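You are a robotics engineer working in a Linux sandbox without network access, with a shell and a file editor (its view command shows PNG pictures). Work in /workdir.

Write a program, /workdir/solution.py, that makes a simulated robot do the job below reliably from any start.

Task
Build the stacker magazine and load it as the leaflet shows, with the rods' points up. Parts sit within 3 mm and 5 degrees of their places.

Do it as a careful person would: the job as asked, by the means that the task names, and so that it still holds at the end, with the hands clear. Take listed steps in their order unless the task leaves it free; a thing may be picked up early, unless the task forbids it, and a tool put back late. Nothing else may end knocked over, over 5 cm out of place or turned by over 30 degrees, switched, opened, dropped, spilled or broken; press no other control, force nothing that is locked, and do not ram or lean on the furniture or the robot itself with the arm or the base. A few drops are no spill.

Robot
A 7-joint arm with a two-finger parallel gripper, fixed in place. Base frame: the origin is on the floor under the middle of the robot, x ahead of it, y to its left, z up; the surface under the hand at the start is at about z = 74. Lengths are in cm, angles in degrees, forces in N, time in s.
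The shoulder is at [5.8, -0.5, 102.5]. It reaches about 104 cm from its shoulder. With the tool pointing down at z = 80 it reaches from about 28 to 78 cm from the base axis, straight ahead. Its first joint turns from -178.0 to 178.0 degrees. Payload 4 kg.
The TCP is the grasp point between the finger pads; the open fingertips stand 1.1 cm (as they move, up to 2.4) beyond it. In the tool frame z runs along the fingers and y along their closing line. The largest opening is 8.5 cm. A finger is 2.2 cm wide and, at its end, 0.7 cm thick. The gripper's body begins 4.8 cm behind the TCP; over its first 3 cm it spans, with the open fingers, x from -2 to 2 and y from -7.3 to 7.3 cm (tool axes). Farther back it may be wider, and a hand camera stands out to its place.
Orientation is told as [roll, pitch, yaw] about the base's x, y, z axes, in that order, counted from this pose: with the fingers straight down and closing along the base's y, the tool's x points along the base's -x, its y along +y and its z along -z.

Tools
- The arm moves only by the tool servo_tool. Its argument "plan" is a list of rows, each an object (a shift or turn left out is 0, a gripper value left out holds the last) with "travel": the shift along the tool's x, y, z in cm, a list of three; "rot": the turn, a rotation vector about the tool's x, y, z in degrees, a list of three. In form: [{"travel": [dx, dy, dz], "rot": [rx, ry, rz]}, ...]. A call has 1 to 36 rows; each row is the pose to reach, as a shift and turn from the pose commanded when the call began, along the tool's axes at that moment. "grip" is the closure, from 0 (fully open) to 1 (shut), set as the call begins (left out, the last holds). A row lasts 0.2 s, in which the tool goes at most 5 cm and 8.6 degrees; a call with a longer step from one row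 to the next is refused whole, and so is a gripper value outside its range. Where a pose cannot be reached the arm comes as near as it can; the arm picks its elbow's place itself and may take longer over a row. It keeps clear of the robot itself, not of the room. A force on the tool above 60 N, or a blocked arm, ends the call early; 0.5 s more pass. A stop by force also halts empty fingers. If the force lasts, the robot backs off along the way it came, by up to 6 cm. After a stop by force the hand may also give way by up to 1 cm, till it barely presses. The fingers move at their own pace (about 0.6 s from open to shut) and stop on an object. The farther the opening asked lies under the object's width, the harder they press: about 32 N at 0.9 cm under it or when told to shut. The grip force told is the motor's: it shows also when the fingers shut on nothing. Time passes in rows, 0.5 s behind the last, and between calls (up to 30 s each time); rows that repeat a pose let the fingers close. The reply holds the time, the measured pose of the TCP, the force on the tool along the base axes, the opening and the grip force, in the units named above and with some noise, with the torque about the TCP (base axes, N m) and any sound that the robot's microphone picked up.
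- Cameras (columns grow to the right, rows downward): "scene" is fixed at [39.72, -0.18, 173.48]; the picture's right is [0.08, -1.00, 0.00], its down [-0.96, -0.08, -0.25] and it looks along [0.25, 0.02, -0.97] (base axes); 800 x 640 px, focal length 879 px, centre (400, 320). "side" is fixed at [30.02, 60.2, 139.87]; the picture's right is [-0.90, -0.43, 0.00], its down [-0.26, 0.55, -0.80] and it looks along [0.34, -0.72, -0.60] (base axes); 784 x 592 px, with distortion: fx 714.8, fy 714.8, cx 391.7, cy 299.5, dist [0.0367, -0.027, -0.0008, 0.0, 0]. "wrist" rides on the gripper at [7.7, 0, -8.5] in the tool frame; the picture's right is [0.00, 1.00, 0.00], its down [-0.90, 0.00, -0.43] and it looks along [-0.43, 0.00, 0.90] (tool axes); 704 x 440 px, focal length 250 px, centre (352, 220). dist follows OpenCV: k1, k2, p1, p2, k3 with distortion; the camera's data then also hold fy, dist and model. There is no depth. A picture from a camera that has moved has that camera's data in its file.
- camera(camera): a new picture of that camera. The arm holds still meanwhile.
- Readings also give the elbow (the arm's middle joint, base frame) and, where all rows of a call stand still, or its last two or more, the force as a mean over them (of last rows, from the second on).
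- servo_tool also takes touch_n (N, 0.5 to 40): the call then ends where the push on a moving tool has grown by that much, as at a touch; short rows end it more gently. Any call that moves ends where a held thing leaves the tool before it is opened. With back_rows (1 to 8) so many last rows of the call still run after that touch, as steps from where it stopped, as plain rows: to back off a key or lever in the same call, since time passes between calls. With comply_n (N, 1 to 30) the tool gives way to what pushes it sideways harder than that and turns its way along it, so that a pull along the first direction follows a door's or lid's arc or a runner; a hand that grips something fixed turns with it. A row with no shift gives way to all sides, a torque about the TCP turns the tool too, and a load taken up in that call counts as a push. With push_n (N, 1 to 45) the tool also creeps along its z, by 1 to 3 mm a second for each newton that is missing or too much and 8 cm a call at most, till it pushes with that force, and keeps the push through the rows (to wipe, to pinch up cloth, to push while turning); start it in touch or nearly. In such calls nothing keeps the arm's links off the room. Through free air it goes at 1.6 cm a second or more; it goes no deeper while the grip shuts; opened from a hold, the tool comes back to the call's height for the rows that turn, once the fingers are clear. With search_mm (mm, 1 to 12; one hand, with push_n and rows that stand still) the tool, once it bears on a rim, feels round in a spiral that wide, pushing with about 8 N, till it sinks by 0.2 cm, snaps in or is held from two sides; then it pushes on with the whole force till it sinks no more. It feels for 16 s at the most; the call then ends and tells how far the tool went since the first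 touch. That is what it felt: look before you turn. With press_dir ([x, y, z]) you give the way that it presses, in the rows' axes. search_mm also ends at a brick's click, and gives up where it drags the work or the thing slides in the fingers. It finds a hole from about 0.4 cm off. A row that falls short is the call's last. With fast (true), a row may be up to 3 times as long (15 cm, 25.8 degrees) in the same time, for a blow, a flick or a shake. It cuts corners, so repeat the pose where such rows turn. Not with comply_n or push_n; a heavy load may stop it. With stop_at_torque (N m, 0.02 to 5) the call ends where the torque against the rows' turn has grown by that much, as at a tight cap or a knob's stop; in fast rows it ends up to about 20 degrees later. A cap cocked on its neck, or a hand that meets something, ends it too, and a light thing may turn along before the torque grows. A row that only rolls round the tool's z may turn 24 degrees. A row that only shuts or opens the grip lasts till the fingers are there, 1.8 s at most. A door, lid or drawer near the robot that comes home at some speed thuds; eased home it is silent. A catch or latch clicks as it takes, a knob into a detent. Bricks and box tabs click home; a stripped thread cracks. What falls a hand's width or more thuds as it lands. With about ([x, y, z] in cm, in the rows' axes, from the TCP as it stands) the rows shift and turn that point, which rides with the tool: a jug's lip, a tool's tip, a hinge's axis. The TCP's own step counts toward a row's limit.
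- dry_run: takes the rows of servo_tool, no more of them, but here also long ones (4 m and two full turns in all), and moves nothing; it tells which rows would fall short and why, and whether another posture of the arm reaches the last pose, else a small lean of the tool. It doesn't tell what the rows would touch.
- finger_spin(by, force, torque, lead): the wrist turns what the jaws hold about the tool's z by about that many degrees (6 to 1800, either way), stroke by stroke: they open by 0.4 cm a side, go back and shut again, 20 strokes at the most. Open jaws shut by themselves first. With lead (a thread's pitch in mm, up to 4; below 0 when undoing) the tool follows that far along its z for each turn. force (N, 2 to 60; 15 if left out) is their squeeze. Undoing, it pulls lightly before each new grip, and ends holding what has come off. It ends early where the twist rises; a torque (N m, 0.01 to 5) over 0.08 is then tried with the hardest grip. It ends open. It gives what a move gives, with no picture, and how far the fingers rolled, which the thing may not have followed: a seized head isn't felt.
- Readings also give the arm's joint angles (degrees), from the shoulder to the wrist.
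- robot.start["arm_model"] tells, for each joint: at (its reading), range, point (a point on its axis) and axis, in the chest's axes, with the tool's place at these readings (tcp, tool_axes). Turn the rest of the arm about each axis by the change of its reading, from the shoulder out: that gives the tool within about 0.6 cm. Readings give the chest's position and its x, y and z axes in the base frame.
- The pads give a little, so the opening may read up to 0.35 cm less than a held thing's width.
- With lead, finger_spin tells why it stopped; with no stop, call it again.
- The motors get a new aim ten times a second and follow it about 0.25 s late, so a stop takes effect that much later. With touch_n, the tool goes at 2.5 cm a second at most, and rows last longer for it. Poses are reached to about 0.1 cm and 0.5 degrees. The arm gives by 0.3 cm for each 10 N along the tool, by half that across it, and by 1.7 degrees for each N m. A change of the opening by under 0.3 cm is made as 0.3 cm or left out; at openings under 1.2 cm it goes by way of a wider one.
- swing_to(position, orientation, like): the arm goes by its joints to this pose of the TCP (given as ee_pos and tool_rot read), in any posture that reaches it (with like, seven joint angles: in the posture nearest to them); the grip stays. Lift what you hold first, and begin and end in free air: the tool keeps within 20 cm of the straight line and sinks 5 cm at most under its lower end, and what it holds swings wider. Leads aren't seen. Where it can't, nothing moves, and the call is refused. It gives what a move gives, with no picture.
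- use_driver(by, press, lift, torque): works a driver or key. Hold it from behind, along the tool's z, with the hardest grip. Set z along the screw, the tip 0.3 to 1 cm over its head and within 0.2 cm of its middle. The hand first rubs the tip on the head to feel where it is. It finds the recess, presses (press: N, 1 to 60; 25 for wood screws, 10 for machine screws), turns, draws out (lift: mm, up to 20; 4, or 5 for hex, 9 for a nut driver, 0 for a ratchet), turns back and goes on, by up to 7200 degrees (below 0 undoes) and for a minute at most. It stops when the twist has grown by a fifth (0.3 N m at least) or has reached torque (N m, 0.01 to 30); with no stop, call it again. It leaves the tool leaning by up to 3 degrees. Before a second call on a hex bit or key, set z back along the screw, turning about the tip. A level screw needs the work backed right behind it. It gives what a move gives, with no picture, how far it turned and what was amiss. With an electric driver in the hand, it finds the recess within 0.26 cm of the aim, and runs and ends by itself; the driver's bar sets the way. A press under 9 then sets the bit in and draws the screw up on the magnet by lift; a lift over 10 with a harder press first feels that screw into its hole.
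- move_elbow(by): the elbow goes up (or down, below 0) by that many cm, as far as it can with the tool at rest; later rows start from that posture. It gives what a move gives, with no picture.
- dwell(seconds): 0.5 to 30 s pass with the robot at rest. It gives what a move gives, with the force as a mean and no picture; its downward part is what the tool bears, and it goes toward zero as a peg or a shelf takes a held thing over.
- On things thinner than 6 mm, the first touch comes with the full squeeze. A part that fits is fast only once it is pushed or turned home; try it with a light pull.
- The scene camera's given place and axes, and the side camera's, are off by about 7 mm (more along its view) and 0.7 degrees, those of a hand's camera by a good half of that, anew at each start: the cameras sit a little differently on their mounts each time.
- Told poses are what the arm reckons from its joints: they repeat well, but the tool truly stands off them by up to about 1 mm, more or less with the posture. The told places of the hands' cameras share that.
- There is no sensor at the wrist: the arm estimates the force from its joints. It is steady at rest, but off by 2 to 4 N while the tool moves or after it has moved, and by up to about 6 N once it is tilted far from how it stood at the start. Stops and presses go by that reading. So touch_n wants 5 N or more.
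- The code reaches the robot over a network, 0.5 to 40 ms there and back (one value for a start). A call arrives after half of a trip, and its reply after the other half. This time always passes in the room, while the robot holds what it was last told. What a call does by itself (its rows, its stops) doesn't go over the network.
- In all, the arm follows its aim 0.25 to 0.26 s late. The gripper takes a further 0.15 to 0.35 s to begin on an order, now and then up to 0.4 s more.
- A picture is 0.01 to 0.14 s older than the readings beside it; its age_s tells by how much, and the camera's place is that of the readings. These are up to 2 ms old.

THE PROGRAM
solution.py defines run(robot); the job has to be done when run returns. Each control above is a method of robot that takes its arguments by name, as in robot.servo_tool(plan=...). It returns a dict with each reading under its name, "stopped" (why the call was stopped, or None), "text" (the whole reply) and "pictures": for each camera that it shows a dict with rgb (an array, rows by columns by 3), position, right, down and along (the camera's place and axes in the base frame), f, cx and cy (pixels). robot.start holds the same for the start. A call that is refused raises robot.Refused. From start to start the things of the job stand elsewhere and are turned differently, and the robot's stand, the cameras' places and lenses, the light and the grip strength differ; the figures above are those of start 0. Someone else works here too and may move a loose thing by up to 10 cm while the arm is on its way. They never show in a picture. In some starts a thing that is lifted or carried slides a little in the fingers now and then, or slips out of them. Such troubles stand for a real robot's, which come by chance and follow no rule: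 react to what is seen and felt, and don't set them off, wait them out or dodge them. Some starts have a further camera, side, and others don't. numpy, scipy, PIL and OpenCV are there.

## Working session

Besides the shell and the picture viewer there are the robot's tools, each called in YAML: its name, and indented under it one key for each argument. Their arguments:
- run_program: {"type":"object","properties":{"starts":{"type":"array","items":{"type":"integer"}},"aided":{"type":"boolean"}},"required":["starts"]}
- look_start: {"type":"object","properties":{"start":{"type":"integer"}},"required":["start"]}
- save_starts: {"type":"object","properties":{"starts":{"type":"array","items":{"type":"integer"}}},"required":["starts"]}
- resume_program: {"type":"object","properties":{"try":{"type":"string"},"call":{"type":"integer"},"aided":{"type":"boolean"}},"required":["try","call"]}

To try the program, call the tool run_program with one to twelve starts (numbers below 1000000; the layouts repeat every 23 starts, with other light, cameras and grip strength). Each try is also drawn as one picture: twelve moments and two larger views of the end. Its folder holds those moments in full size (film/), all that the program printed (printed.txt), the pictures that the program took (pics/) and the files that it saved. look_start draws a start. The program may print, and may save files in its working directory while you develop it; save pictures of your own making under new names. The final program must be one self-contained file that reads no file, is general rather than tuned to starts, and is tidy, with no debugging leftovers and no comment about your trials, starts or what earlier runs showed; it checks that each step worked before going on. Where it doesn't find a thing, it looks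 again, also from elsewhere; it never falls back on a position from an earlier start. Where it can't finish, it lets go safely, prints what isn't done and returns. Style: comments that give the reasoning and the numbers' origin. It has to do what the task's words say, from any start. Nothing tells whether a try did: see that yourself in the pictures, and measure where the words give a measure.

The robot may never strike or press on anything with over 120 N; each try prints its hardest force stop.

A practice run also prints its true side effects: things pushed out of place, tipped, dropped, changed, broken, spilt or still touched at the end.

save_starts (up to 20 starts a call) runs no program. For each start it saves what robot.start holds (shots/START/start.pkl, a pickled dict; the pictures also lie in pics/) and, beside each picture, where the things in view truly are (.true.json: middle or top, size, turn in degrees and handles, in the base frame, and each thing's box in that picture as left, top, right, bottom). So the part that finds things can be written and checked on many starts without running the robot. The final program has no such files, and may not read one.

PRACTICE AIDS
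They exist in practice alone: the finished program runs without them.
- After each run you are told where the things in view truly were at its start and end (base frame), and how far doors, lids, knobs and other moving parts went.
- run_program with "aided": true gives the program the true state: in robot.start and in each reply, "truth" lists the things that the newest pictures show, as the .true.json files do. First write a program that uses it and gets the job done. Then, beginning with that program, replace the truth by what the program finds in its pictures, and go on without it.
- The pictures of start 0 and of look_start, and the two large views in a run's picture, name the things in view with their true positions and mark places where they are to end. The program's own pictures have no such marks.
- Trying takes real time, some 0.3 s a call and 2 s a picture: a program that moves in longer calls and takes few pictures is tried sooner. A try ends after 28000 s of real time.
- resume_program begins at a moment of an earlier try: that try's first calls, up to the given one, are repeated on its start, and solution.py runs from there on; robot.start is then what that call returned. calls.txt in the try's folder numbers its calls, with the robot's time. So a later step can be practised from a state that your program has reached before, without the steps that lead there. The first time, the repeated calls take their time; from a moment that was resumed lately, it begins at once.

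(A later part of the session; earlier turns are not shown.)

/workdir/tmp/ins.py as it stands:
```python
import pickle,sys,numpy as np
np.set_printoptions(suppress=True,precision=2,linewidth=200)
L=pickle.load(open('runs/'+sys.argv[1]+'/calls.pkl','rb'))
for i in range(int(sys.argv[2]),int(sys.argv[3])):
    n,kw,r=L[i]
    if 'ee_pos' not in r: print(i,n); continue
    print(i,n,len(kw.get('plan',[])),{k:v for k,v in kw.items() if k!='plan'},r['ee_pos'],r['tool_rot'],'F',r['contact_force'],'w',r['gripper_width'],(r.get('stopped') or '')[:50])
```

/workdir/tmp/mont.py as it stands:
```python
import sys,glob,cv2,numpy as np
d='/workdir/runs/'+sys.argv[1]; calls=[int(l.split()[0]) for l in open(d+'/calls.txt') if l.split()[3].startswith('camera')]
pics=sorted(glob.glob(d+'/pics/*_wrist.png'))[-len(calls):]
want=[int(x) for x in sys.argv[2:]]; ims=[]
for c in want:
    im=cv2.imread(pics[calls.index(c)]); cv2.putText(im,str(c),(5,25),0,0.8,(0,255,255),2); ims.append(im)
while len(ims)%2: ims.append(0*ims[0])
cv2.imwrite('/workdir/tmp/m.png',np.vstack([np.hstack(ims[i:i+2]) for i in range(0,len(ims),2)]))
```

View /workdir/tmp/m.png

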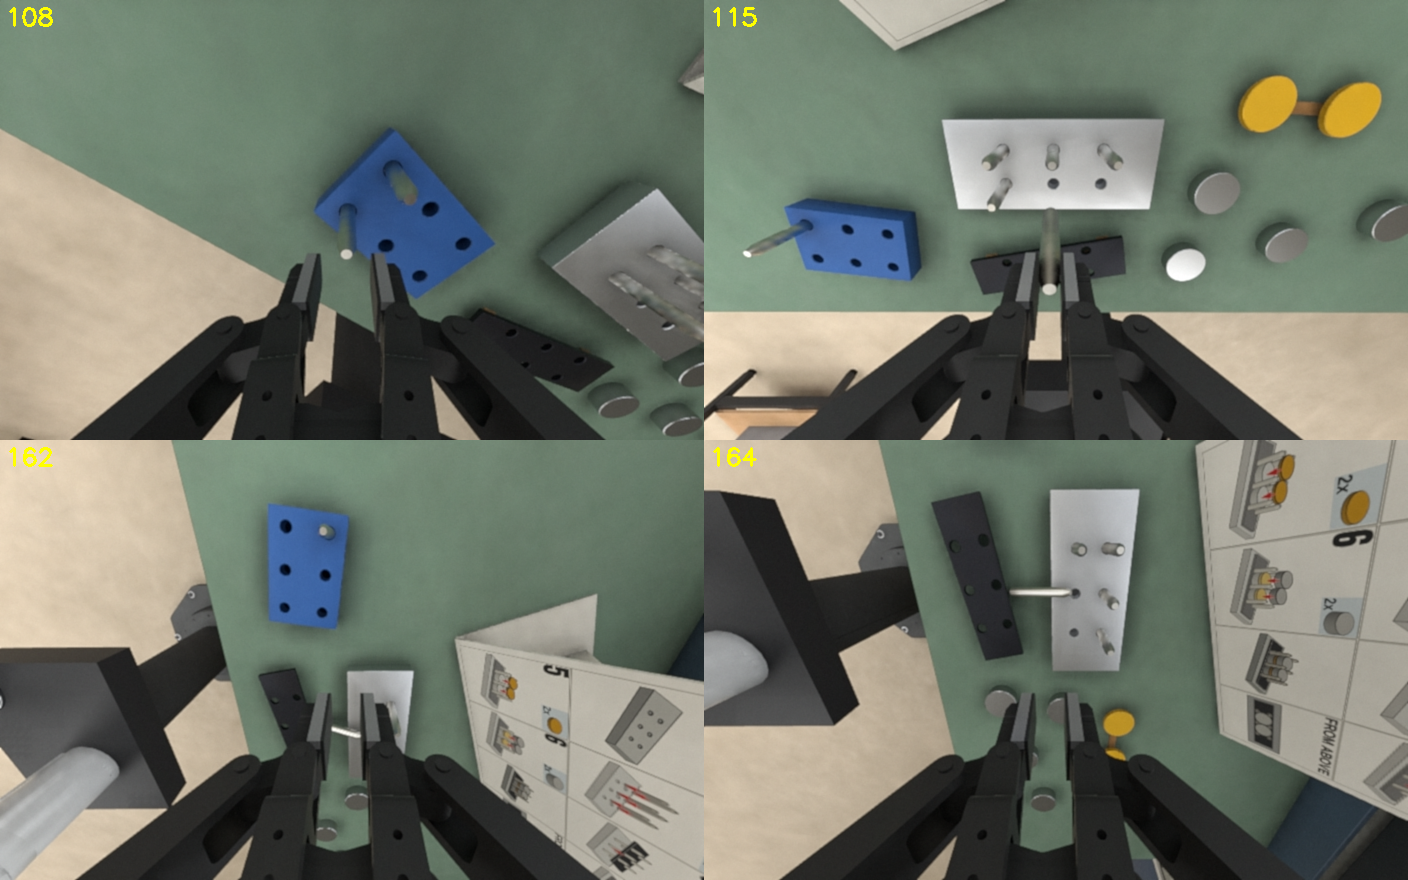

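```bash
cd /workdir; grep -n "insert\|check_hold" runs/045_start4012/log.txt | cut -c1-160 | head -14; python tmp/ins.py 045_start4012 88 131 | cut -c1-150; python tmp/mont.py 045_start4007 95 115 75 55; python - <<'E'
import cv2
im=cv2.imread('/workdir/tmp/m.png')
import numpy as np
cs=[im[y+170:y+350,x+270:x+430] for y in (0,440) for x in (0,704)]
cv2.imwrite('/workdir/tmp/m.png',cv2.resize(np.hstack(cs),None,fx=2.4,fy=2.4,interpolation=cv2.INTER_CUBIC))
E
```

```text
10:[ 34   57] check_hold  -> None held [ 0.44  0.   -1.11]h45l10.0 mid [66.31 15.17 91.36] 
12:[ 37   70] insert [66.1  15.14 82.23]h15l10.0 -> True [66.15 15.17 82.22]h15l9.9
18:[ 54   94] check_hold  -> None held [ 0.41  0.   -1.1 ]h46l10.1 mid [66.3   9.97 91.35] 
20:[ 57  107] insert [66.13  9.92 82.25]h15l10.1 -> True [66.13  9.98 82.26]h15l10.0
26:[ 74  132] check_hold  -> None held [ 0.42  0.   -1.12]h75l9.9 mid [66.31  4.78 91.3 ] 
28:[ 77  144] insert [66.13  4.65 82.23]h30l9.9 -> True [66.16  4.71 82.23]h30l9.8
34:[ 94  171] check_hold  -> None held [ 0.45  0.   -1.09]h90l10.2 mid [62.69 15.15 91.28] 
36:[129  229] insert [62.45 15.14 82.25]h15l10.2 -> True [63.22 15.29 82.17]h15l11.3
57:[206  406] check_hold  -> None held [-2.28  0.    0.32]h-0l40.0 mid [62.81 15.17 89.94] 
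59:[209  417] insert [62.26 17.09 82.18]h105l40.0 -> True [62.28 17.05 82.08]h105l40.0
65:[226  444] check_hold  -> None held [ 0.87  0.   -0.85]h61l19.9 mid [62.75  9.99 91.01] 
67:[229  456] insert [62.2   9.86 82.31]h15l19.9 -> True [62.23  9.87 82.32]h15l19.8
73:[246  482] check_hold  -> None held [ 0.82  0.   -0.8 ]h90l20.1 mid [62.67  4.78 90.96] 
75:[249  494] insert [62.2   4.67 82.37]h15l20.1 -> True [62.2   4.65 82.37]h15l20.1
88 servo_tool 3 {} [69.58, 37.91, 87.22] [0.1, 10.2, -148.9] F [-0.7, 3.1, 0.6] w 2.6 
89 servo_tool 11 {'touch_n': 8.0} [69.57, 37.84, 82.05] [0.1, 10.2, -149.0] F [0.7, 0.9, 1.5] w 2.6 
90 servo_tool 1 {'grip': 1.0} [69.54, 37.88, 82.05] [0.1, 10.2, -148.9] F [1.2, 1.0, 1.4] w 1.2 
91 servo_tool 5 {} [69.57, 37.86, 85.15] [0.1, 10.2, -148.9] F [-0.1, 0.5, -1.0] w 1.2 
92 servo_tool 6 {} [69.53, 37.83, 94.46] [0.1, 10.1, -148.9] F [0.7, 1.0, 2.1] w 1.2 
93 servo_tool 8 {} [62.47, 15.07, 94.43] [-0.2, 10.0, -165.0] F [1.0, 2.5, 0.7] w 1.2 
94 camera
95 servo_tool 3 {} [62.47, 15.11, 94.41] [-0.2, 10.0, -165.0] F [0.9, 2.5, 0.7] w 1.2 
96 servo_tool 36 {'touch_n': 8.0} [62.49, 15.13, 85.43] [-0.2, 10.0, -165.0] F [0.3, 1.9, 3.1] w 1.2 
97 servo_tool 14 {'touch_n': 8.0} [62.53, 15.17, 84.29] [0.2, 10.2, -164.9] F [-0.3, 1.2, 2.0] w 1.2 stopped in row 9: the force on the tool changed b
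98 servo_tool 12 {'touch_n': 8.0} [62.49, 15.16, 84.28] [0.2, 10.4, -164.9] F [0.9, 3.7, 2.0] w 1.2 stopped in row 5: the force on the tool changed by
99 servo_tool 3 {} [62.46, 15.18, 86.49] [0.2, 10.3, -164.9] F [-0.4, 3.5, 1.1] w 1.2 
100 servo_tool 3 {} [63.17, 15.15, 86.46] [0.3, 10.4, -164.9] F [1.4, 2.1, 1.8] w 1.2 
101 servo_tool 18 {'touch_n': 8.0} [63.16, 15.16, 86.12] [0.3, 10.4, -164.9] F [1.1, 2.1, 3.3] w 1.2 stopped in row 6: the force on the tool changed b
102 servo_tool 21 {'touch_n': 8.0} [63.13, 15.15, 86.12] [0.2, 10.3, -164.9] F [1.5, 0.7, 1.4] w 1.2 stopped in row 5: the force on the tool changed b
103 servo_tool 3 {} [63.17, 15.16, 86.48] [0.2, 10.4, -164.9] F [0.7, 1.7, -1.2] w 1.2 
104 servo_tool 3 {} [62.42, 15.18, 86.52] [0.3, 10.4, -164.9] F [1.9, 3.3, 1.4] w 1.2 
105 servo_tool 18 {'touch_n': 8.0} [62.5, 15.2, 86.06] [0.3, 10.7, -164.9] F [0.4, 1.1, 2.0] w 1.2 stopped in row 6: the force on the tool changed by
106 servo_tool 21 {'touch_n': 8.0} [62.49, 15.2, 86.06] [0.3, 10.2, -164.9] F [0.3, 1.6, 2.1] w 1.2 stopped in row 4: the force on the tool changed by
107 servo_tool 3 {} [62.44, 15.17, 86.48] [0.3, 10.1, -164.9] F [1.7, 2.2, 0.2] w 1.2 
108 servo_tool 3 {} [62.62, 15.16, 86.49] [-0.2, 10.1, -165.0] F [0.4, 1.6, 1.0] w 1.2 
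109 servo_tool 18 {'touch_n': 8.0} [62.62, 15.14, 86.05] [-0.2, 10.1, -165.0] F [1.9, 2.4, 0.7] w 1.2 stopped in row 6: the force on the tool changed 
110 servo_tool 20 {'touch_n': 8.0} [62.72, 15.2, 86.04] [-0.2, 10.3, -165.0] F [1.5, 2.1, 1.4] w 1.2 stopped in row 4: the force on the tool changed b
111 servo_tool 3 {} [62.61, 15.17, 86.47] [-0.2, 10.2, -165.0] F [0.8, 3.4, -0.2] w 1.2 
112 servo_tool 3 {} [62.47, 15.22, 86.55] [-0.2, 10.2, -165.0] F [0.1, 3.4, -1.4] w 1.2 
113 servo_tool 18 {'touch_n': 8.0} [62.56, 15.26, 86.05] [-0.2, 10.2, -165.0] F [0.5, 1.0, 2.2] w 1.2 stopped in row 5: the force on the tool changed 
114 servo_tool 20 {'touch_n': 8.0} [62.66, 15.24, 86.03] [-0.2, 10.5, -164.9] F [-1.6, 2.1, 2.3] w 1.2 stopped in row 5: the force on the tool changed
115 servo_tool 3 {} [62.59, 15.25, 86.55] [-0.2, 10.0, -164.9] F [-0.1, 0.5, 0.2] w 1.2 
116 servo_tool 3 {} [62.45, 15.2, 86.53] [-0.2, 10.0, -164.9] F [1.4, 1.2, 0.2] w 1.2 
117 servo_tool 18 {'touch_n': 8.0} [62.45, 15.21, 85.99] [0.3, 10.1, -164.9] F [0.3, 2.5, 1.7] w 1.2 stopped in row 5: the force on the tool changed b
118 servo_tool 20 {'touch_n': 8.0} [62.48, 15.21, 85.94] [0.3, 10.4, -164.9] F [0.4, 1.7, 1.5] w 1.2 stopped in row 5: the force on the tool changed b
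119 servo_tool 3 {} [62.39, 15.19, 86.54] [0.4, 10.4, -164.9] F [-0.5, 2.1, -1.0] w 1.2 
120 servo_tool 3 {} [62.3, 15.17, 86.52] [0.4, 10.4, -164.9] F [0.6, -0.5, -0.3] w 1.2 
121 servo_tool 18 {'touch_n': 8.0} [62.3, 15.18, 85.9] [0.4, 10.4, -164.9] F [1.1, 1.3, -0.5] w 1.2 stopped in row 5: the force on the tool changed by
122 servo_tool 20 {'touch_n': 8.0} [62.31, 15.18, 85.86] [0.4, 10.4, -164.9] F [2.2, 1.1, 0.7] w 1.2 stopped in row 4: the force on the tool changed b
123 servo_tool 3 {} [62.28, 15.13, 86.51] [0.4, 10.4, -164.9] F [-0.6, 2.3, -1.0] w 1.2 
124 servo_tool 3 {} [62.46, 15.01, 86.47] [-0.1, 9.9, -165.0] F [-0.5, 3.0, -0.2] w 1.2 
125 servo_tool 18 {'touch_n': 8.0} [62.42, 15.0, 85.81] [-0.1, 9.8, -164.9] F [0.2, 1.5, 3.1] w 1.2 stopped in row 6: the force on the tool changed by
126 servo_tool 19 {'touch_n': 8.0} [62.81, 15.1, 85.64] [-0.1, 10.7, -164.9] F [-0.3, 2.8, 3.8] w 1.2 stopped in row 6: the force on the tool changed 
127 servo_tool 18 {'touch_n': 8.0} [63.24, 15.26, 85.41] [-0.1, 11.6, -164.9] F [0.2, 2.3, -1.3] w 1.2 stopped in row 7: the force on the tool changed
128 servo_tool 17 {'touch_n': 8.0} [63.27, 15.29, 85.0] [-0.1, 11.8, -164.9] F [-0.1, 3.1, 3.6] w 1.2 stopped in row 5: the force on the tool changed 
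129 servo_tool 15 {'touch_n': 8.0} [63.22, 15.29, 82.17] [-0.1, 11.3, -165.0] F [-0.4, 3.1, 2.1] w 1.2 
130 servo_tool 1 {'grip': 0.7176470588235294} [63.21, 15.28, 82.01] [-0.1, 11.3, -165.0] F [0.6, 1.6, 1.4] w 2.37 
```

View /workdir/tmp/m.png

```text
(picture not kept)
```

```bash
cd /workdir; cat src/a_geometry.py
```

```text
"""Builds the stacker magazine and loads it, in the leaflet's order.

Six rods go into the base, points up; the lift plate goes down over them; then each of the two
pockets between the rods gets a slug, a spacer disc and a second slug.

Everything is measured with the wrist camera, whose mount is first calibrated on the base. Each
part is looked at again just before it is gripped, the base just before the part is put in, and
the part's seat is checked by sight or touch after it is let go. After any mishap the whole table
is surveyed anew, and a dropped part is picked up from wherever it lies.

Lengths are in cm, angles in degrees, forces in N.
"""
from contextlib import suppress
from dataclasses import dataclass, replace
from itertools import count, cycle, product

import cv2
import numpy as np
from numpy.linalg import inv, norm
from scipy.ndimage import map_coordinates
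from scipy.optimize import least_squares, minimize
from scipy.spatial import cKDTree
from scipy.spatial.transform import Rotation

# --------------------------------------------------------------------------------------------
# Frames (4 x 4 matrices)
# --------------------------------------------------------------------------------------------

UP = np.array([0.0, 0.0, 1.0])


def frame(position=(0, 0, 0), turn=(0, 0, 0)):
    """The frame at a position, turned by a rotation vector."""
    pose = np.eye(4)
    pose[:3, :3] = Rotation.from_rotvec(turn, degrees=True).as_matrix()
    pose[:3, 3] = position
    return pose


def turn_of(pose):
    return Rotation.from_matrix(pose[:3, :3]).as_rotvec(degrees=True)


def place_of(pose):
    return pose[:3, 3].copy()


def heading_of(pose):
    """Where a frame's x axis points, seen from above."""
    return np.degrees(np.arctan2(pose[1, 0], pose[0, 0]))


def lean_of(pose):
    """The angle between a frame's z axis and the vertical."""
    return np.degrees(np.arccos(min(1.0, abs(pose[2, 2]))))


def raised(pose, by):
    return frame(by * UP) @ pose


def at_height(pose, z):
    return raised(pose, z - pose[2, 3])


def placed(pose, position):
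    return frame(position - place_of(pose)) @ pose


def turned_like(pose, other):
    """The pose, or the same turned by half a circle, whichever is nearer to the other."""
    return pose if pose[:3, 0] @ other[:3, 0] >= 0 else pose @ frame(turn=180 * UP)


def carry(pose, points):
    return np.asarray(points, float) @ pose[:3, :3].T + pose[:3, 3]


def apart(a, b):
    """The level distance between two frames."""
    return norm(a[:2, 3] - b[:2, 3])


def wrapped(angle):
    return (angle + 180) % 360 - 180


# --------------------------------------------------------------------------------------------
# The parts
# --------------------------------------------------------------------------------------------

@dataclass(frozen=True)
class Shape:
    """An upright block or cylinder. Its frame lies in the middle of its top, x along its length."""
    name: str
    colour: str
    length: float
    width: float
    height: float
    round: bool = False
    shiny: bool = False     # shiny sides mirror the table, so that only the top's rim shows

    def rim(self):
        """Points round the top's rim, and their outward normals."""
        if self.round:
            angle = np.arange(0, 2 * np.pi, np.pi / 24)
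            normals = np.c_[np.cos(angle), np.sin(angle), 0 * angle]
            return normals * self.width / 2, normals
        points, normals = [], []
        a, b = self.length / 2, self.width / 2
        for side in (-1, 1):
            for x in np.linspace(0.4 - a, a - 0.4, 30):
                points.append((x, side * b, 0))
                normals.append((0, side, 0))
            for y in np.linspace(0.4 - b, b - 0.4, 16):
                points.append((side * a, y, 0))
                normals.append((side, 0, 0))
        return np.array(points, float), np.array(normals, float)

    def top(self):
        """Points all over the top, 5 mm apart at most."""
        x, y = (np.linspace(-size / 2, size / 2, int(size / 0.5) + 2) for size in (self.length, self.width))
        points = np.array(list(product(x, y, [0.0])))
        return points[norm(points, axis=1) <= self.width / 2] if self.round else points

    def outside(self, x, y):
        """How far these points lie outside its plan; below 0 inside."""
        if self.round:
            return np.hypot(x, y) - self.width / 2
        return np.maximum(abs(x) - self.length / 2, abs(y) - self.width / 2)

    def hull(self):
        """Points round the top and round the underside."""
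        points = self.rim()[0]
        if not self.round:
            points = corners([((-self.length / 2, self.length / 2), (-self.width / 2, self.width / 2), (0.0,))])
        return np.r_[points, points - self.height * UP]


@dataclass(eq=False)
class Thing:
    shape: Shape
    pose: np.ndarray

    def summit(self):
        """The point over its middle that is as high as its highest."""
        return np.r_[self.pose[:2, 3], carry(self.pose, self.shape.hull())[:, 2].max()]


# Sizes as measured on the parts.
BASE = Shape("base", "steel", 22.0, 9.6, 2.6, shiny=True)
RACK = Shape("rod block", "blue", 13.2, 8.8, 3.0)
PLATE = Shape("lift plate", "black", 20.0, 5.7, 0.8)
SLUG = Shape("slug", "steel", 5.0, 5.0, 2.0, round=True, shiny=True)
DISC = Shape("spacer disc", "orange", 5.0, 5.0, 0.8, round=True)
ROD = Shape("rod", "steel", 1.2, 1.2, 8.6, round=True, shiny=True)
# A lying rod counts as a bar, x towards its foot. It is "laid out" if it lies free and its point is known.
FALLEN_ROD = Shape("fallen rod", "gleam", ROD.height, ROD.width, ROD.width)
LAID_OUT_ROD = replace(FALLEN_ROD, name="laid-out rod")
ROD_IN_BAR = frame((-ROD.height / 2, 0, -ROD.width / 2), (0, -90, 0))
# A rod that has landed on its foot mirrors the table, and shows only by the flat of its point.
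STANDING_ROD = replace(ROD, name="standing rod", colour="gleam", length=0.64, width=0.64)
LEAFLET = Shape("leaflet", "paper", 42.0, 4.0, 0.0)     # the strip along its foot

TABLE_Z = 74.0
REST_HEIGHT = 1.2           # the wooden rests under the discs and the plate
LEAFLET_SLOPE = 62.0
BASE_HOLES = [(x, y) for x in (-5.2, 0.0, 5.2) for y in (-1.8, 1.8)]
BASE_HOLE_RADIUS, BASE_HOLE_DEPTH, BASE_HOLE_CHAMFER = 0.63, 1.8, 0.07
RACK_HOLES = [(x, y) for x in (-4.6, 0.0, 4.6) for y in (-2.4, 2.4)]
RACK_HOLE_DEPTH = 2.4
POCKETS = (-2.6, 2.6)       # midway between the pairs of rods

# --------------------------------------------------------------------------------------------
# The arm and the hand
# --------------------------------------------------------------------------------------------

SHOULDER = np.array([6.0, 0.0, 102.5])      # from the arm model, as is the next line
WRIST_TO_TCP = 30.95
REACH = 72.3                # shoulder to wrist with the elbow still bent by 20 degrees
NEAREST = 24.0              # and with the elbow folded as far as it goes, plus 2 cm
MOST_TWIST = 140.0          # the last joint turns by 175 degrees; the elbow's swing takes the rest
FULL_OPENING = 8.5
HAND_DOWN = np.diag([1.0, -1.0, -1.0, 1.0])
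CAMERA_BLOCK = ((2.0, 10.0), (-3.0, 3.0), (-12.0, -7.3))
WRIST_BLOCK = ((-4.5, 4.5), (-4.5, 4.5), (-WRIST_TO_TCP, -9.0))


def hand_at(position, heading, pitch=0.0):
    """The hand pointing down with its camera towards heading; pitch swings the tips that way."""
    return frame(position, heading * UP) @ HAND_DOWN @ frame(turn=(0, pitch, 0))


def wrist_of(hand):
    """Where the wrist is for this pose of the hand, seen from the shoulder."""
    return carry(hand, (0, 0, -WRIST_TO_TCP)) - SHOULDER


def bearing_of(hand):
    x, y, _ = wrist_of(hand)
    return np.degrees(np.arctan2(y, x))


def twist_of(hand):
    """The hand's heading against the arm's bearing, which is about the last joint's angle."""
    return wrapped(heading_of(hand) - bearing_of(hand))


def in_reach(hand):
    return NEAREST <= norm(wrist_of(hand)) <= REACH and abs(twist_of(hand)) <= MOST_TWIST


def within_reach(hand):
    """The pose, drawn in towards the shoulder as far as it has to be."""
    x, y, z = wrist_of(hand)
    excess = max(0.0, 1 - np.sqrt((REACH - 0.5) ** 2 - z ** 2) / np.hypot(x, y))
    return frame((-excess * x, -excess * y, 0)) @ hand


def outwards(point):
    return np.degrees(np.arctan2(point[1], point[0] - SHOULDER[0]))


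def hand_over(point, heading=None):
    """The hand at a point, heading outwards unless told otherwise, and as upright as its reach allows."""
    hands = [hand_at(point, outwards(point) if heading is None else heading, pitch) for pitch in range(0, 50, 10)]
    return next((hand for hand in hands if in_reach(at_height(hand, max(point[2], 90)))), within_reach(hands[0]))


def fingertip(opening):
    """How far the tips stand beyond the TCP: they swing on 5.7 cm links, 1.1 cm when wide open."""
    return np.sqrt(5.715 ** 2 - (opening / 2 - 0.5) ** 2) - 3.21


def hand_blocks(opening):
    """The fingers, their links and the palm as blocks (x, y and z ranges in the tool's frame)."""
    pad, tip = opening / 2, fingertip(opening)
    blocks = [((-2.0, 2.0), (-7.3, 7.3), (-9.0, -4.8))]
    for side in (-1, 1):
        for half_width, inner, outer, start, end in ((1.1, 0.0, 0.75, 0.0, 1.2),
                                                     (1.1, 0.0, 1.45, 1.2, 3.9),
                                                     (1.9, 0.1, 3.1, 3.9, 7.5)):
            blocks.append(((-half_width, half_width), (side * (pad + inner), side * (pad + outer)),
                           (tip - end, tip - start)))
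    return blocks


def corners(blocks):
    return np.array([corner for block in blocks for corner in product(*block)])
```

```bash
cd /workdir; cat src/b_vision.py
```

```text
# --------------------------------------------------------------------------------------------
# Seeing
# --------------------------------------------------------------------------------------------

RIDGE = 0.3         # a lying rod gleams: its core is at least this much brighter than its flanks
GLEAM_DEPTH = 0.45  # and seems to lie this far under its top


def ramp(value, zero, one):
    return np.clip((value - zero) / (one - zero), 0, 1)


def colour_maps(rgb, clear):
    """How well each pixel fits each colour, from 0 to 1.

    Colours are log ratios to the table's green, which takes out exposure and colour cast. Against
    it, grey is 0.14 less green; warmth (red over blue) is -0.9 for the rod block, -0.1 for the
    plate, 0.04 for steel, 0.23 for the floor, 0.6 for wood and 1.3 for the discs; and the plate
    is 0.9 darker, but only 0.3 where it has a sheen.
    """
    red, green, blue = np.log(cv2.GaussianBlur(rgb, (0, 0), 0.9) + 4).transpose(2, 0, 1)
    light, grey, warm = green, (red + blue) / 2 - green, red - blue
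    plain = clear & (abs(warm) < 0.3) & (light > 3.9)
    table = plain & (grey < np.percentile(grey[plain], 8) + 0.05)
    light, grey, warm = (v - np.median(v[table]) for v in (light, grey, warm))
    detail = np.log(rgb[..., 1] + 4) - green       # what the blur took out
    tint = np.maximum(abs(warm) - 0.25, 0)
    not_green = ramp(grey, 0.05, 0.10)
    neutral = ramp(warm, -0.35, -0.22) * ramp(warm, 0.21, 0.13)
    return {"table": ramp(abs(grey), 0.09, 0.05) * ramp(abs(warm), 0.2, 0.12),
            "steel": not_green * neutral * ramp(light, -0.8, -0.55),
            "black": not_green * neutral * ramp(light, 0.0, -0.6),
            "paper": not_green * ramp(light, -0.7, -0.4),
            "gleam": np.maximum(light + detail + 3 * np.minimum(grey, 0.14) - 2 * tint, -0.2),
            "blue": ramp(warm, -0.35, -0.55),
            "wood": ramp(warm, 0.33, 0.43) * ramp(warm, 0.95, 0.8) * ramp(grey, -0.06, 0.0),
            "orange": ramp(warm, 0.7, 0.95) * ramp(grey, 0.0, -0.08)}


class View:
    """A picture of the wrist camera; mount is the camera's frame in the hand's."""

    def __init__(self, picture, hand, opening, mount):
        self.rgb = np.asarray(picture["rgb"], np.float32)
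        self.focal = picture["f"]
        self.centre = np.array([picture["cx"], picture["cy"]]) - 0.5
        self.hand, self.camera = hand, hand @ mount
        self.clear = np.ones(self.rgb.shape[:2], np.float32)     # 0 where the table is hidden
        for block in hand_blocks(opening):
            self.hide(carry(hand, corners([block])))
        self.colours = colour_maps(self.rgb, self.clear > 0)
        self.smooth = cv2.GaussianBlur(self.rgb, (0, 0), 0.6)

    def hide(self, points):
        outline = cv2.convexHull(np.round(self.pixels(points)).astype(np.int32))
        cv2.fillConvexPoly(self.clear, outline, 0)
        cv2.polylines(self.clear, [outline], True, 0, 4)

    def pixels(self, points, camera=None):
        local = carry(inv(self.camera if camera is None else camera), points)
        return local[..., :2] / np.maximum(local[..., 2:], 0.1) * self.focal + self.centre

    @staticmethod
    def sample(image, pixels, order=1):
        return map_coordinates(image, [pixels[..., 1], pixels[..., 0]], order=order)

    def rim(self, thing):
        """The rim's points, their normals, their numbers, and which of them lie above a side that shows.

        A matt side that faces the camera shows its upper or its lower edge, as the light falls,
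        so there each point is listed twice.
        """
        points, normals = thing.shape.rim()
        eye = carry(inv(thing.pose), place_of(self.camera))
        facing = (((eye - points) * normals).sum(axis=1) > 0) & (not thing.shape.shiny)
        numbers = np.r_[np.arange(len(points)), np.flatnonzero(facing)]
        return (np.r_[points, points[facing] - thing.shape.height * UP], normals[numbers], numbers,
                np.pad(facing, (0, facing.sum())))

    def edges(self, pose, points, normals, colour, window, above_side=False):
        """Seeks an edge across each rim point, within so many pixels, with the colour inside it.

        Outside it the colour should end, unless the thing's own side is there.
        Gives the edge's pixels, the directions across it, which points are in view, and which of
        those have an edge.
        """
        middle = self.pixels(carry(pose, points))
        along = self.pixels(carry(pose, points + 0.01 * np.cross(UP, normals))) - middle
        across = along[:, ::-1] * (1, -1) / (norm(along, axis=1)[:, None] + 1e-9)
        outward = self.pixels(carry(pose, points + 0.01 * normals)) - middle
        across *= np.sign((outward * across).sum(axis=1))[:, None]
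        steps = np.arange(-window - 0.5, window + 0.51, 0.25)
        line = middle[:, None] + steps[None, :, None] * across[:, None]
        # The colour's map decides only where the edge is as faint as the grain, as in a shadow.
        layers = (*self.smooth.transpose(2, 0, 1), 15 * self.colours[colour])
        profile = np.stack([self.sample(layer, line) for layer in layers], axis=-1)
        rise = norm(profile[:, 4:] - profile[:, :-4], axis=-1)      # over one pixel
        line = line[:, 2:-2]
        inside = self.sample(self.colours[colour], line - 2.5 * across[:, None])
        outside = self.sample(self.colours[colour], line + 2.5 * across[:, None])
        weight = (0.15 + inside) * np.where(np.reshape(above_side, (-1, 1)), 0.5 + outside, 1.5 - outside)
        peak = np.zeros_like(rise, bool)
        peak[:, 1:-1] = (rise[:, 1:-1] >= rise[:, :-2]) & (rise[:, 1:-1] > rise[:, 2:])
        rows, best = np.arange(len(points)), np.argmax(peak * rise * weight, axis=1)
        # The edge's middle is the centre of the rise within a pixel of its peak.
        share = np.maximum(rise - 0.6 * rise[rows, best][:, None], 0) + 1e-9
        share *= abs(np.arange(rise.shape[1]) - best[:, None]) <= 4
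        found = (line * share[..., None]).sum(axis=1) / share.sum(axis=1)[:, None]
        visible = np.minimum(self.sample(self.clear, middle - 2 * across),
                             self.sample(self.clear, middle + 2 * across)) > 0.99
        good = visible & peak[rows, best] & (rise[rows, best] > 6) & (inside[rows, best] > 0.2)
        return found, across, visible, good

    def across_rod(self, pose, along, aside):
        """The gleam on lines across a lying rod, and which of the lines are in view."""
        axis = carry(pose, np.outer(along, (1, 0, 0)) - GLEAM_DEPTH * UP)
        side = np.cross(pose[:3, 0], axis[0] - place_of(self.camera))
        pixels = self.pixels(axis[:, None] + np.outer(aside, side / norm(side)))
        return self.sample(self.colours["gleam"], pixels), self.sample(self.clear, pixels).min(axis=1) > 0.99


def fit(thing, views, slack, error=0.3):
    """Moves a thing's rim onto the edges in the views. Gives the thing and its support.

    slack is how far it is expected to be off along and about its own axes (0 holds that one), and
    error how far off the rim may be at first. The support is the share of the rim in view that
    lies on an edge, taken for the worse of the thing's two directions: long sides alone don't
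    tell where a block ends.
    """
    slack = np.array(slack, float)
    free = slack > 0

    def posed(values):
        change = np.zeros(6)
        change[free] = values
        return thing.pose @ frame(change[:3], change[3:])

    def misses(values):
        pose = posed(values)
        return np.concatenate([((view.pixels(carry(pose, points)) - found) * across).sum(axis=1)
                               for view, points, found, across in matches])

    facings = thing.shape.rim()[1][:, :2] ** 2
    values = np.zeros(free.sum())
    for share in (1.0, 0.6, 0.3, 0.0, 0.0):
        now, matches, matched, in_view = Thing(thing.shape, posed(values)), [], [], 0
        for index, view in enumerate(views):
            scale = view.focal / norm(place_of(now.pose) - place_of(view.camera))
            points, normals, numbers, above_side = view.rim(now)
            found, across, visible, good = view.edges(now.pose, points, normals, thing.shape.colour,
                                                      np.ceil(2 + share * error * scale), above_side)
            matches.append((view, points[good], found[good], across[good]))
            matched += list(index * len(facings) + numbers[good])
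            in_view += facings[np.unique(numbers[visible])].sum(axis=0)
        if len(matched) < 10:
            return thing, 0.0
        values = least_squares(lambda v: np.r_[misses(v), 0.3 * v / slack[free]], values,
                               loss="soft_l1" if share else "cauchy", f_scale=0.5, max_nfev=20).x
    hits = facings[np.unique(np.array(matched)[abs(misses(values)) < 0.9]) % len(facings)].sum(axis=0)
    return Thing(thing.shape, posed(values)), min(hits / np.maximum(in_view, 0.3 * facings.sum(axis=0)))


def fit_gleam(rod, views, slack):
    """Moves a lying rod onto its gleam, as it has no sharp edges. Gives the rod and its support.

    The support is the share of its length that is brighter than both flanks, less the share of
    the stretches beyond its ends that is so too.
    """
    slack = np.multiply(slack, (1, 1, 1, 0, 1, 1))      # it has no roll to speak of
    free = slack > 0
    along = np.arange(-5.7, 5.8, 0.2)
    inside = abs(along) < rod.shape.length / 2

    def posed(values):
        change = np.zeros(6)
        change[free] = values * slack[free]
        return rod.pose @ frame(change[:3], change[3:])

    def support(pose, full):
        ridges, weights = [], []
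        for view in views:
            gleam, visible = view.across_rod(pose, along, (-0.7, -0.5, -0.25, 0.0, 0.25, 0.5, 0.7))
            flank = np.maximum(gleam[:, :2].min(axis=1), gleam[:, 5:].min(axis=1))
            ridges.append(ramp(gleam[:, 2:5].mean(axis=1) - flank, 0, full))
            weights.append(visible / norm(place_of(pose) - place_of(view.camera)) ** 2)
        ridge = np.average(ridges, axis=0, weights=np.add(weights, 1e-9)) * np.any(weights, axis=0)
        return ridge[inside].mean() - 0.5 * ridge[~inside].mean()

    # With a higher ceiling the score peaks on the core, instead of being level all over the rod.
    simplex = 0.4 * np.eye(free.sum() + 1, free.sum())
    values = minimize(lambda v: 0.005 * v @ v - support(posed(v), 4 * RIDGE), simplex[-1], method="Nelder-Mead",
                      options={"initial_simplex": simplex, "xatol": 0.03, "fatol": 0.003}).x
    return Thing(rod.shape, posed(values)), support(posed(values), RIDGE)


def fit_patch(thing, views):
    """Shifts and leans a long thing until its colour fills its outline, and not the band round it.

    That is good to some millimetres only, but it works from much farther off than edges do.
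    """
    rim, normals = thing.shape.rim()
    points = np.stack([0.4 * rim, rim - 0.5 * normals, rim + 1.0 * normals])
    blurred = [cv2.GaussianBlur(view.colours[thing.shape.colour], (0, 0), 2.5) for view in views]

    def posed(values):
        return thing.pose @ frame(2 * values[:3], 15 * values[3:])

    def misfit(values):
        where, total = carry(posed(values), points), 0.0
        for view, level in zip(views, blurred):
            pixels = view.pixels(where)
            core, edge, band = (view.sample(view.clear, pixels) * (0.5 - view.sample(level, pixels))).mean(axis=1)
            total += core + edge - 2 * band
        return total

    simplices = [np.eye(7, 6) + (0, 0, 0, 0, pitch, 0) for pitch in (-2, 2)]
    best = min((minimize(misfit, simplex[-1], method="Nelder-Mead",
                         options={"initial_simplex": simplex, "xatol": 0.03, "fatol": 0.003})
                for simplex in simplices), key=lambda result: result.fun)
    return Thing(thing.shape, posed(best.x))


def bluntness(rod, view):
    """By how much a lying rod's shoulders show more at its +x end than at the other, seen from above.

    Over its last 5 mm the point is under 9 mm wide, and the foot 12 mm. On the bare table this
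    gives 0.1 to 0.3 if the foot lies towards +x, and as much below 0 if the point does.
    """
    def fullness(end):
        along = end * np.arange(2.0, 5.0, 0.05)
        gleam, visible = view.across_rod(rod.pose, along, np.arange(-0.8, 0.81, 0.05))
        width = ramp(gleam, 0.15, 0.45).sum(axis=1)
        width /= max(np.median(width[:20]), 1e-3)
        last = np.flatnonzero(np.r_[True, width[1:] > 0.25])[-1]
        return width[max(0, last - 14):last - 3].mean() if visible.all() and last > 30 else np.nan

    return np.nan_to_num(fullness(1) - fullness(-1))


def point_support(rod, views):
    """Grows with the share of the views in which a standing rod's point is brighter than all round it.

    Against the bright base it isn't, so one view in two has to be enough.
    """
    shares = []
    for view in views:
        core, ring = (view.pixels(carry(rod.pose, radius * ROD.rim()[1])) for radius in (0.15, 0.6))
        if view.sample(view.clear, ring).min() > 0.99:
            gleam = view.colours["gleam"]
            shares.append(ramp(view.sample(gleam, core).mean() - view.sample(gleam, ring).max(), 0, RIDGE))
    return np.sqrt(sum(shares) / max(len(shares), 1))


def find_point(near, views):
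    """Seeks a standing rod's point within 2.5 cm of a place, in close views. Gives it and its support.

    So near, the flat mirrors the hand and is dull, but it is still a little lighter than its cone.
    """
    shifts = np.arange(-2.5, 2.51, 0.1)
    places = near + np.array(list(product(shifts, shifts, shifts[::2])))
    contrast = 0.0
    for view in views:
        rings = [view.pixels(places[:, None] + radius * ROD.rim()[1][::4]) for radius in (0.2, 0.44)]
        flat, cone = (view.sample(view.colours["gleam"], ring) for ring in rings)
        contrast += (np.minimum(flat - cone, 0.1) * view.sample(view.clear, rings[0])).mean(axis=1)
    point, support = fit(Thing(STANDING_ROD, frame(places[np.argmax(contrast)])), views, (1, 1, 0.3, 0, 0, 0), 0.15)
    return place_of(point.pose), support


def lightness(hole, views):
    """How light a hole is against the top round it, where it looks darkest; 1 if it is not in view.

    An empty hole in the rod block has a third at most, and a rod's foot two thirds.
    """
    ratios = [1.0]
    for view in views:
        inside, around = (view.pixels(hole + radius * ROD.rim()[1]) for radius in (0.3, 1.2))
        if view.sample(view.clear, around).min() > 0.99:
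            blue = view.smooth[..., 2]
            ratios.append(np.median(view.sample(blue, inside)) / np.median(view.sample(blue, around)))
    return min(ratios)


def recognise(guesses, views, error=0.5, lean=8):
    """Fits a thing to the views, and gives it and its support.

    Height and lean show only faintly in the size and shape of a rim. So they are taken from the
    first guess, unless a later one, or leaving them free, fits clearly better.
    """
    shape = guesses[0].shape
    if shape is STANDING_ROD:
        return guesses[0], point_support(guesses[0], views)
    turn = 0 if shape.round else 3
    tries = [(guess, (1, 1, 0, 0, 0, turn)) for guess in guesses]
    if shape not in (BASE, RACK):
        rolls = (0, -25, 25) if shape is PLATE else (0,)    # the plate may lie with one long edge on something
        tries += [(Thing(shape, guesses[-1].pose @ frame(turn=(roll, 0, 0))), (1, 1, 0.7, lean, lean, turn))
                  for roll in rolls]
    best, most = guesses[0], 0.0
    for guess, slack in tries:
        if most < 0.87:
            found, support = fit_gleam(guess, views, slack) if shape is FALLEN_ROD else fit(guess, views, slack, error)
            if support > most + 0.13:
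                best, most = found, support
    return best, most


def plan_view(views, colour, z, centre, half, step):
    """The colour's map on the level z, averaged over the views: the map, where it is known, and its grid."""
    x, y = (c + np.arange(-h, h + step / 2, step) for c, h in zip(centre, np.broadcast_to(half, 2)))
    grid = np.stack([*np.meshgrid(x, y), np.full((len(y), len(x)), z)], axis=-1)
    total, weight = np.zeros((2, len(y), len(x)), np.float32)
    for view in views:
        pixels = view.pixels(grid)
        nearness = view.sample(view.clear, pixels) / norm(grid - place_of(view.camera), axis=-1) ** 2
        total += nearness * view.sample(view.colours[colour], pixels)
        weight += nearness
    return total / np.maximum(weight, 1e-9), (weight > 1e-9).astype(np.float32), grid


def footprint(shape, heading, step, margin=0.0, shift=(0.0, 0.0)):
    """The shape's plan, grown by a margin, as a filter. shift counts along and across it."""
    size = int((np.hypot(shape.length, shape.width) / 2 + 1.5 * max(margin, 2.0) + norm(shift)) / step)
    cells = np.arange(-size, size + 1) * step
    x, y = np.meshgrid(cells, cells)
    cos, sin = np.cos(np.radians(heading)), np.sin(np.radians(heading))
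    outside = shape.outside(x * cos + y * sin - shift[0], y * cos - x * sin - shift[1])
    return ramp(outside - margin, step / 2, -step / 2).astype(np.float32)


def mean_over(kernel, image):
    return cv2.filter2D(image, -1, kernel / kernel.sum(), borderType=cv2.BORDER_CONSTANT)


def patch_score(shape, heading, step, level, known):
    """High where the shape's colour fills its outline and not the band round it."""
    inner = footprint(shape, heading, step)
    band = footprint(shape, heading, step, min(1.2, shape.width / 3)) - inner
    inside, around = (mean_over(kernel, level * known) / np.maximum(mean_over(kernel, known), 1e-3)
                      for kernel in (inner, band))
    return (inside - around) * ramp(mean_over(inner, known), 0.3, 0.7)


def ridge_score(shape, heading, step, level, known):
    """High where a line is brighter than both its flanks for the shape's length, and no farther."""
    def strip(image, length, width, *shift):
        return mean_over(footprint(replace(shape, length=length, width=width), heading, step, shift=shift), image)

    level = np.where(known > 0, level, 3)
    flank = np.maximum(*(np.minimum(strip(level, 1.2, 0.15, 0, side * 0.5), strip(level, 1.2, 0.15, 0, side * 0.7))
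                         for side in (-1, 1)))
    ridge = known * ramp(strip(level, 1.2, 0.5, 0, 0) - flank, 0, RIDGE)
    beyond = np.maximum(strip(ridge, 1.5, 0.2, -5.7, 0), strip(ridge, 1.5, 0.2, 5.7, 0))
    return strip(ridge, shape.length - 1, 0.2, 0, 0) - 0.5 * beyond


def point_score(shape, heading, step, level, known):
    """High where a dot of the shape's size is brighter than all round it."""
    ring = footprint(shape, heading, step, 0.35) - footprint(shape, heading, step, 0.25)
    around = cv2.dilate(np.where(known > 0, level, 3), np.uint8(ring > 0.5))
    return (mean_over(footprint(shape, heading, step), level) - around) / (1.5 * RIDGE)


def spot(shape, views, z, centre, half, least=0.45):
    """Rough places of a shape whose top is at the height z, best first."""
    scoring, step, depth = {FALLEN_ROD: (ridge_score, 0.15, GLEAM_DEPTH), STANDING_ROD: (point_score, 0.1, 0.0)}.get(
        shape, (patch_score, min(0.4, shape.width / 14), 0.0))
    level, known, grid = plan_view(views, shape.colour, z - depth, centre[:2],
                                   np.add(half, shape.length / 2 + 1.2), step)
    headings = [0] if shape.round else range(-180, 0, 4)
    scores = [scoring(shape, heading, step, level, known) for heading in headings]
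    score, heading = np.max(scores, axis=0), np.take(headings, np.argmax(scores, axis=0))
    score[(abs(grid[..., :2] - centre[:2]) > np.add(half, step)).any(axis=-1)] = 0
    things = []
    while score.max() > least and len(things) < 8:
        cell = np.unravel_index(score.argmax(), score.shape)
        things.append(Thing(shape, at_height(frame(grid[cell], heading[cell] * UP), z)))
        score[norm(grid - grid[cell], axis=-1) < 0.45 * (shape.length + shape.width)] = 0
    return things


def calibrate(mount, base, views, z_slack=0.15):
    """Refines the camera's mount and the base's pose together, from the base's rim and holes.

    Gives both, and the base's support. The views take the new mount.
    """
    points, normals = BASE.rim()
    circle = np.array([(np.cos(a), np.sin(a), 0) for a in np.arange(0, 6.28, np.pi / 6)])
    holes = np.concatenate([(x, y, -BASE_HOLE_CHAMFER) + BASE_HOLE_RADIUS * circle for x, y in BASE_HOLES])
    points, normals = np.r_[points, holes], np.r_[normals, -np.tile(circle, (6, 1))]
    on_rim = np.arange(len(points)) < len(points) - len(holes)
    # The mount is good to 4 mm and 0.4 degrees. The last unknown is by how much blur makes a
    # bright face look larger, in pixels.
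    slack = np.array([0.4, 0.4, 0.4, 0.5, 0.5, 0.5, 2, 2, z_slack, 5, 0.3])

    def unpack(v):
        v = v * slack
        return mount @ frame(v[:3], v[3:6]), base.pose @ frame(v[6:9], v[9] * UP)

    def misses(v):
        camera, pose = unpack(v)
        return np.concatenate([
            ((view.pixels(carry(pose, points[good]), view.hand @ camera) - found[good]) * across[good])
            .sum(axis=1) + v[10] * slack[10] for view, found, across, good in matches])

    values = np.zeros(len(slack))
    for window in (16, 10, 6, 3, 2, 2):
        camera, pose = unpack(values)
        matches = []
        for view in views:
            view.camera = view.hand @ camera
            found, across, _, good = view.edges(pose, points, normals, "steel", window)
            matches.append((view, found, across, good & (on_rim | (window <= 3))))
        values = least_squares(lambda v: np.r_[misses(v), 0.5 * v], values, loss="soft_l1", f_scale=0.4).x
    camera, pose = unpack(values)
    for view in views:
        view.camera = view.hand @ camera
    return camera, Thing(BASE, pose), fit(Thing(BASE, pose), views, (1, 1, 0, 0, 0, 1), 0.1)[1]
```

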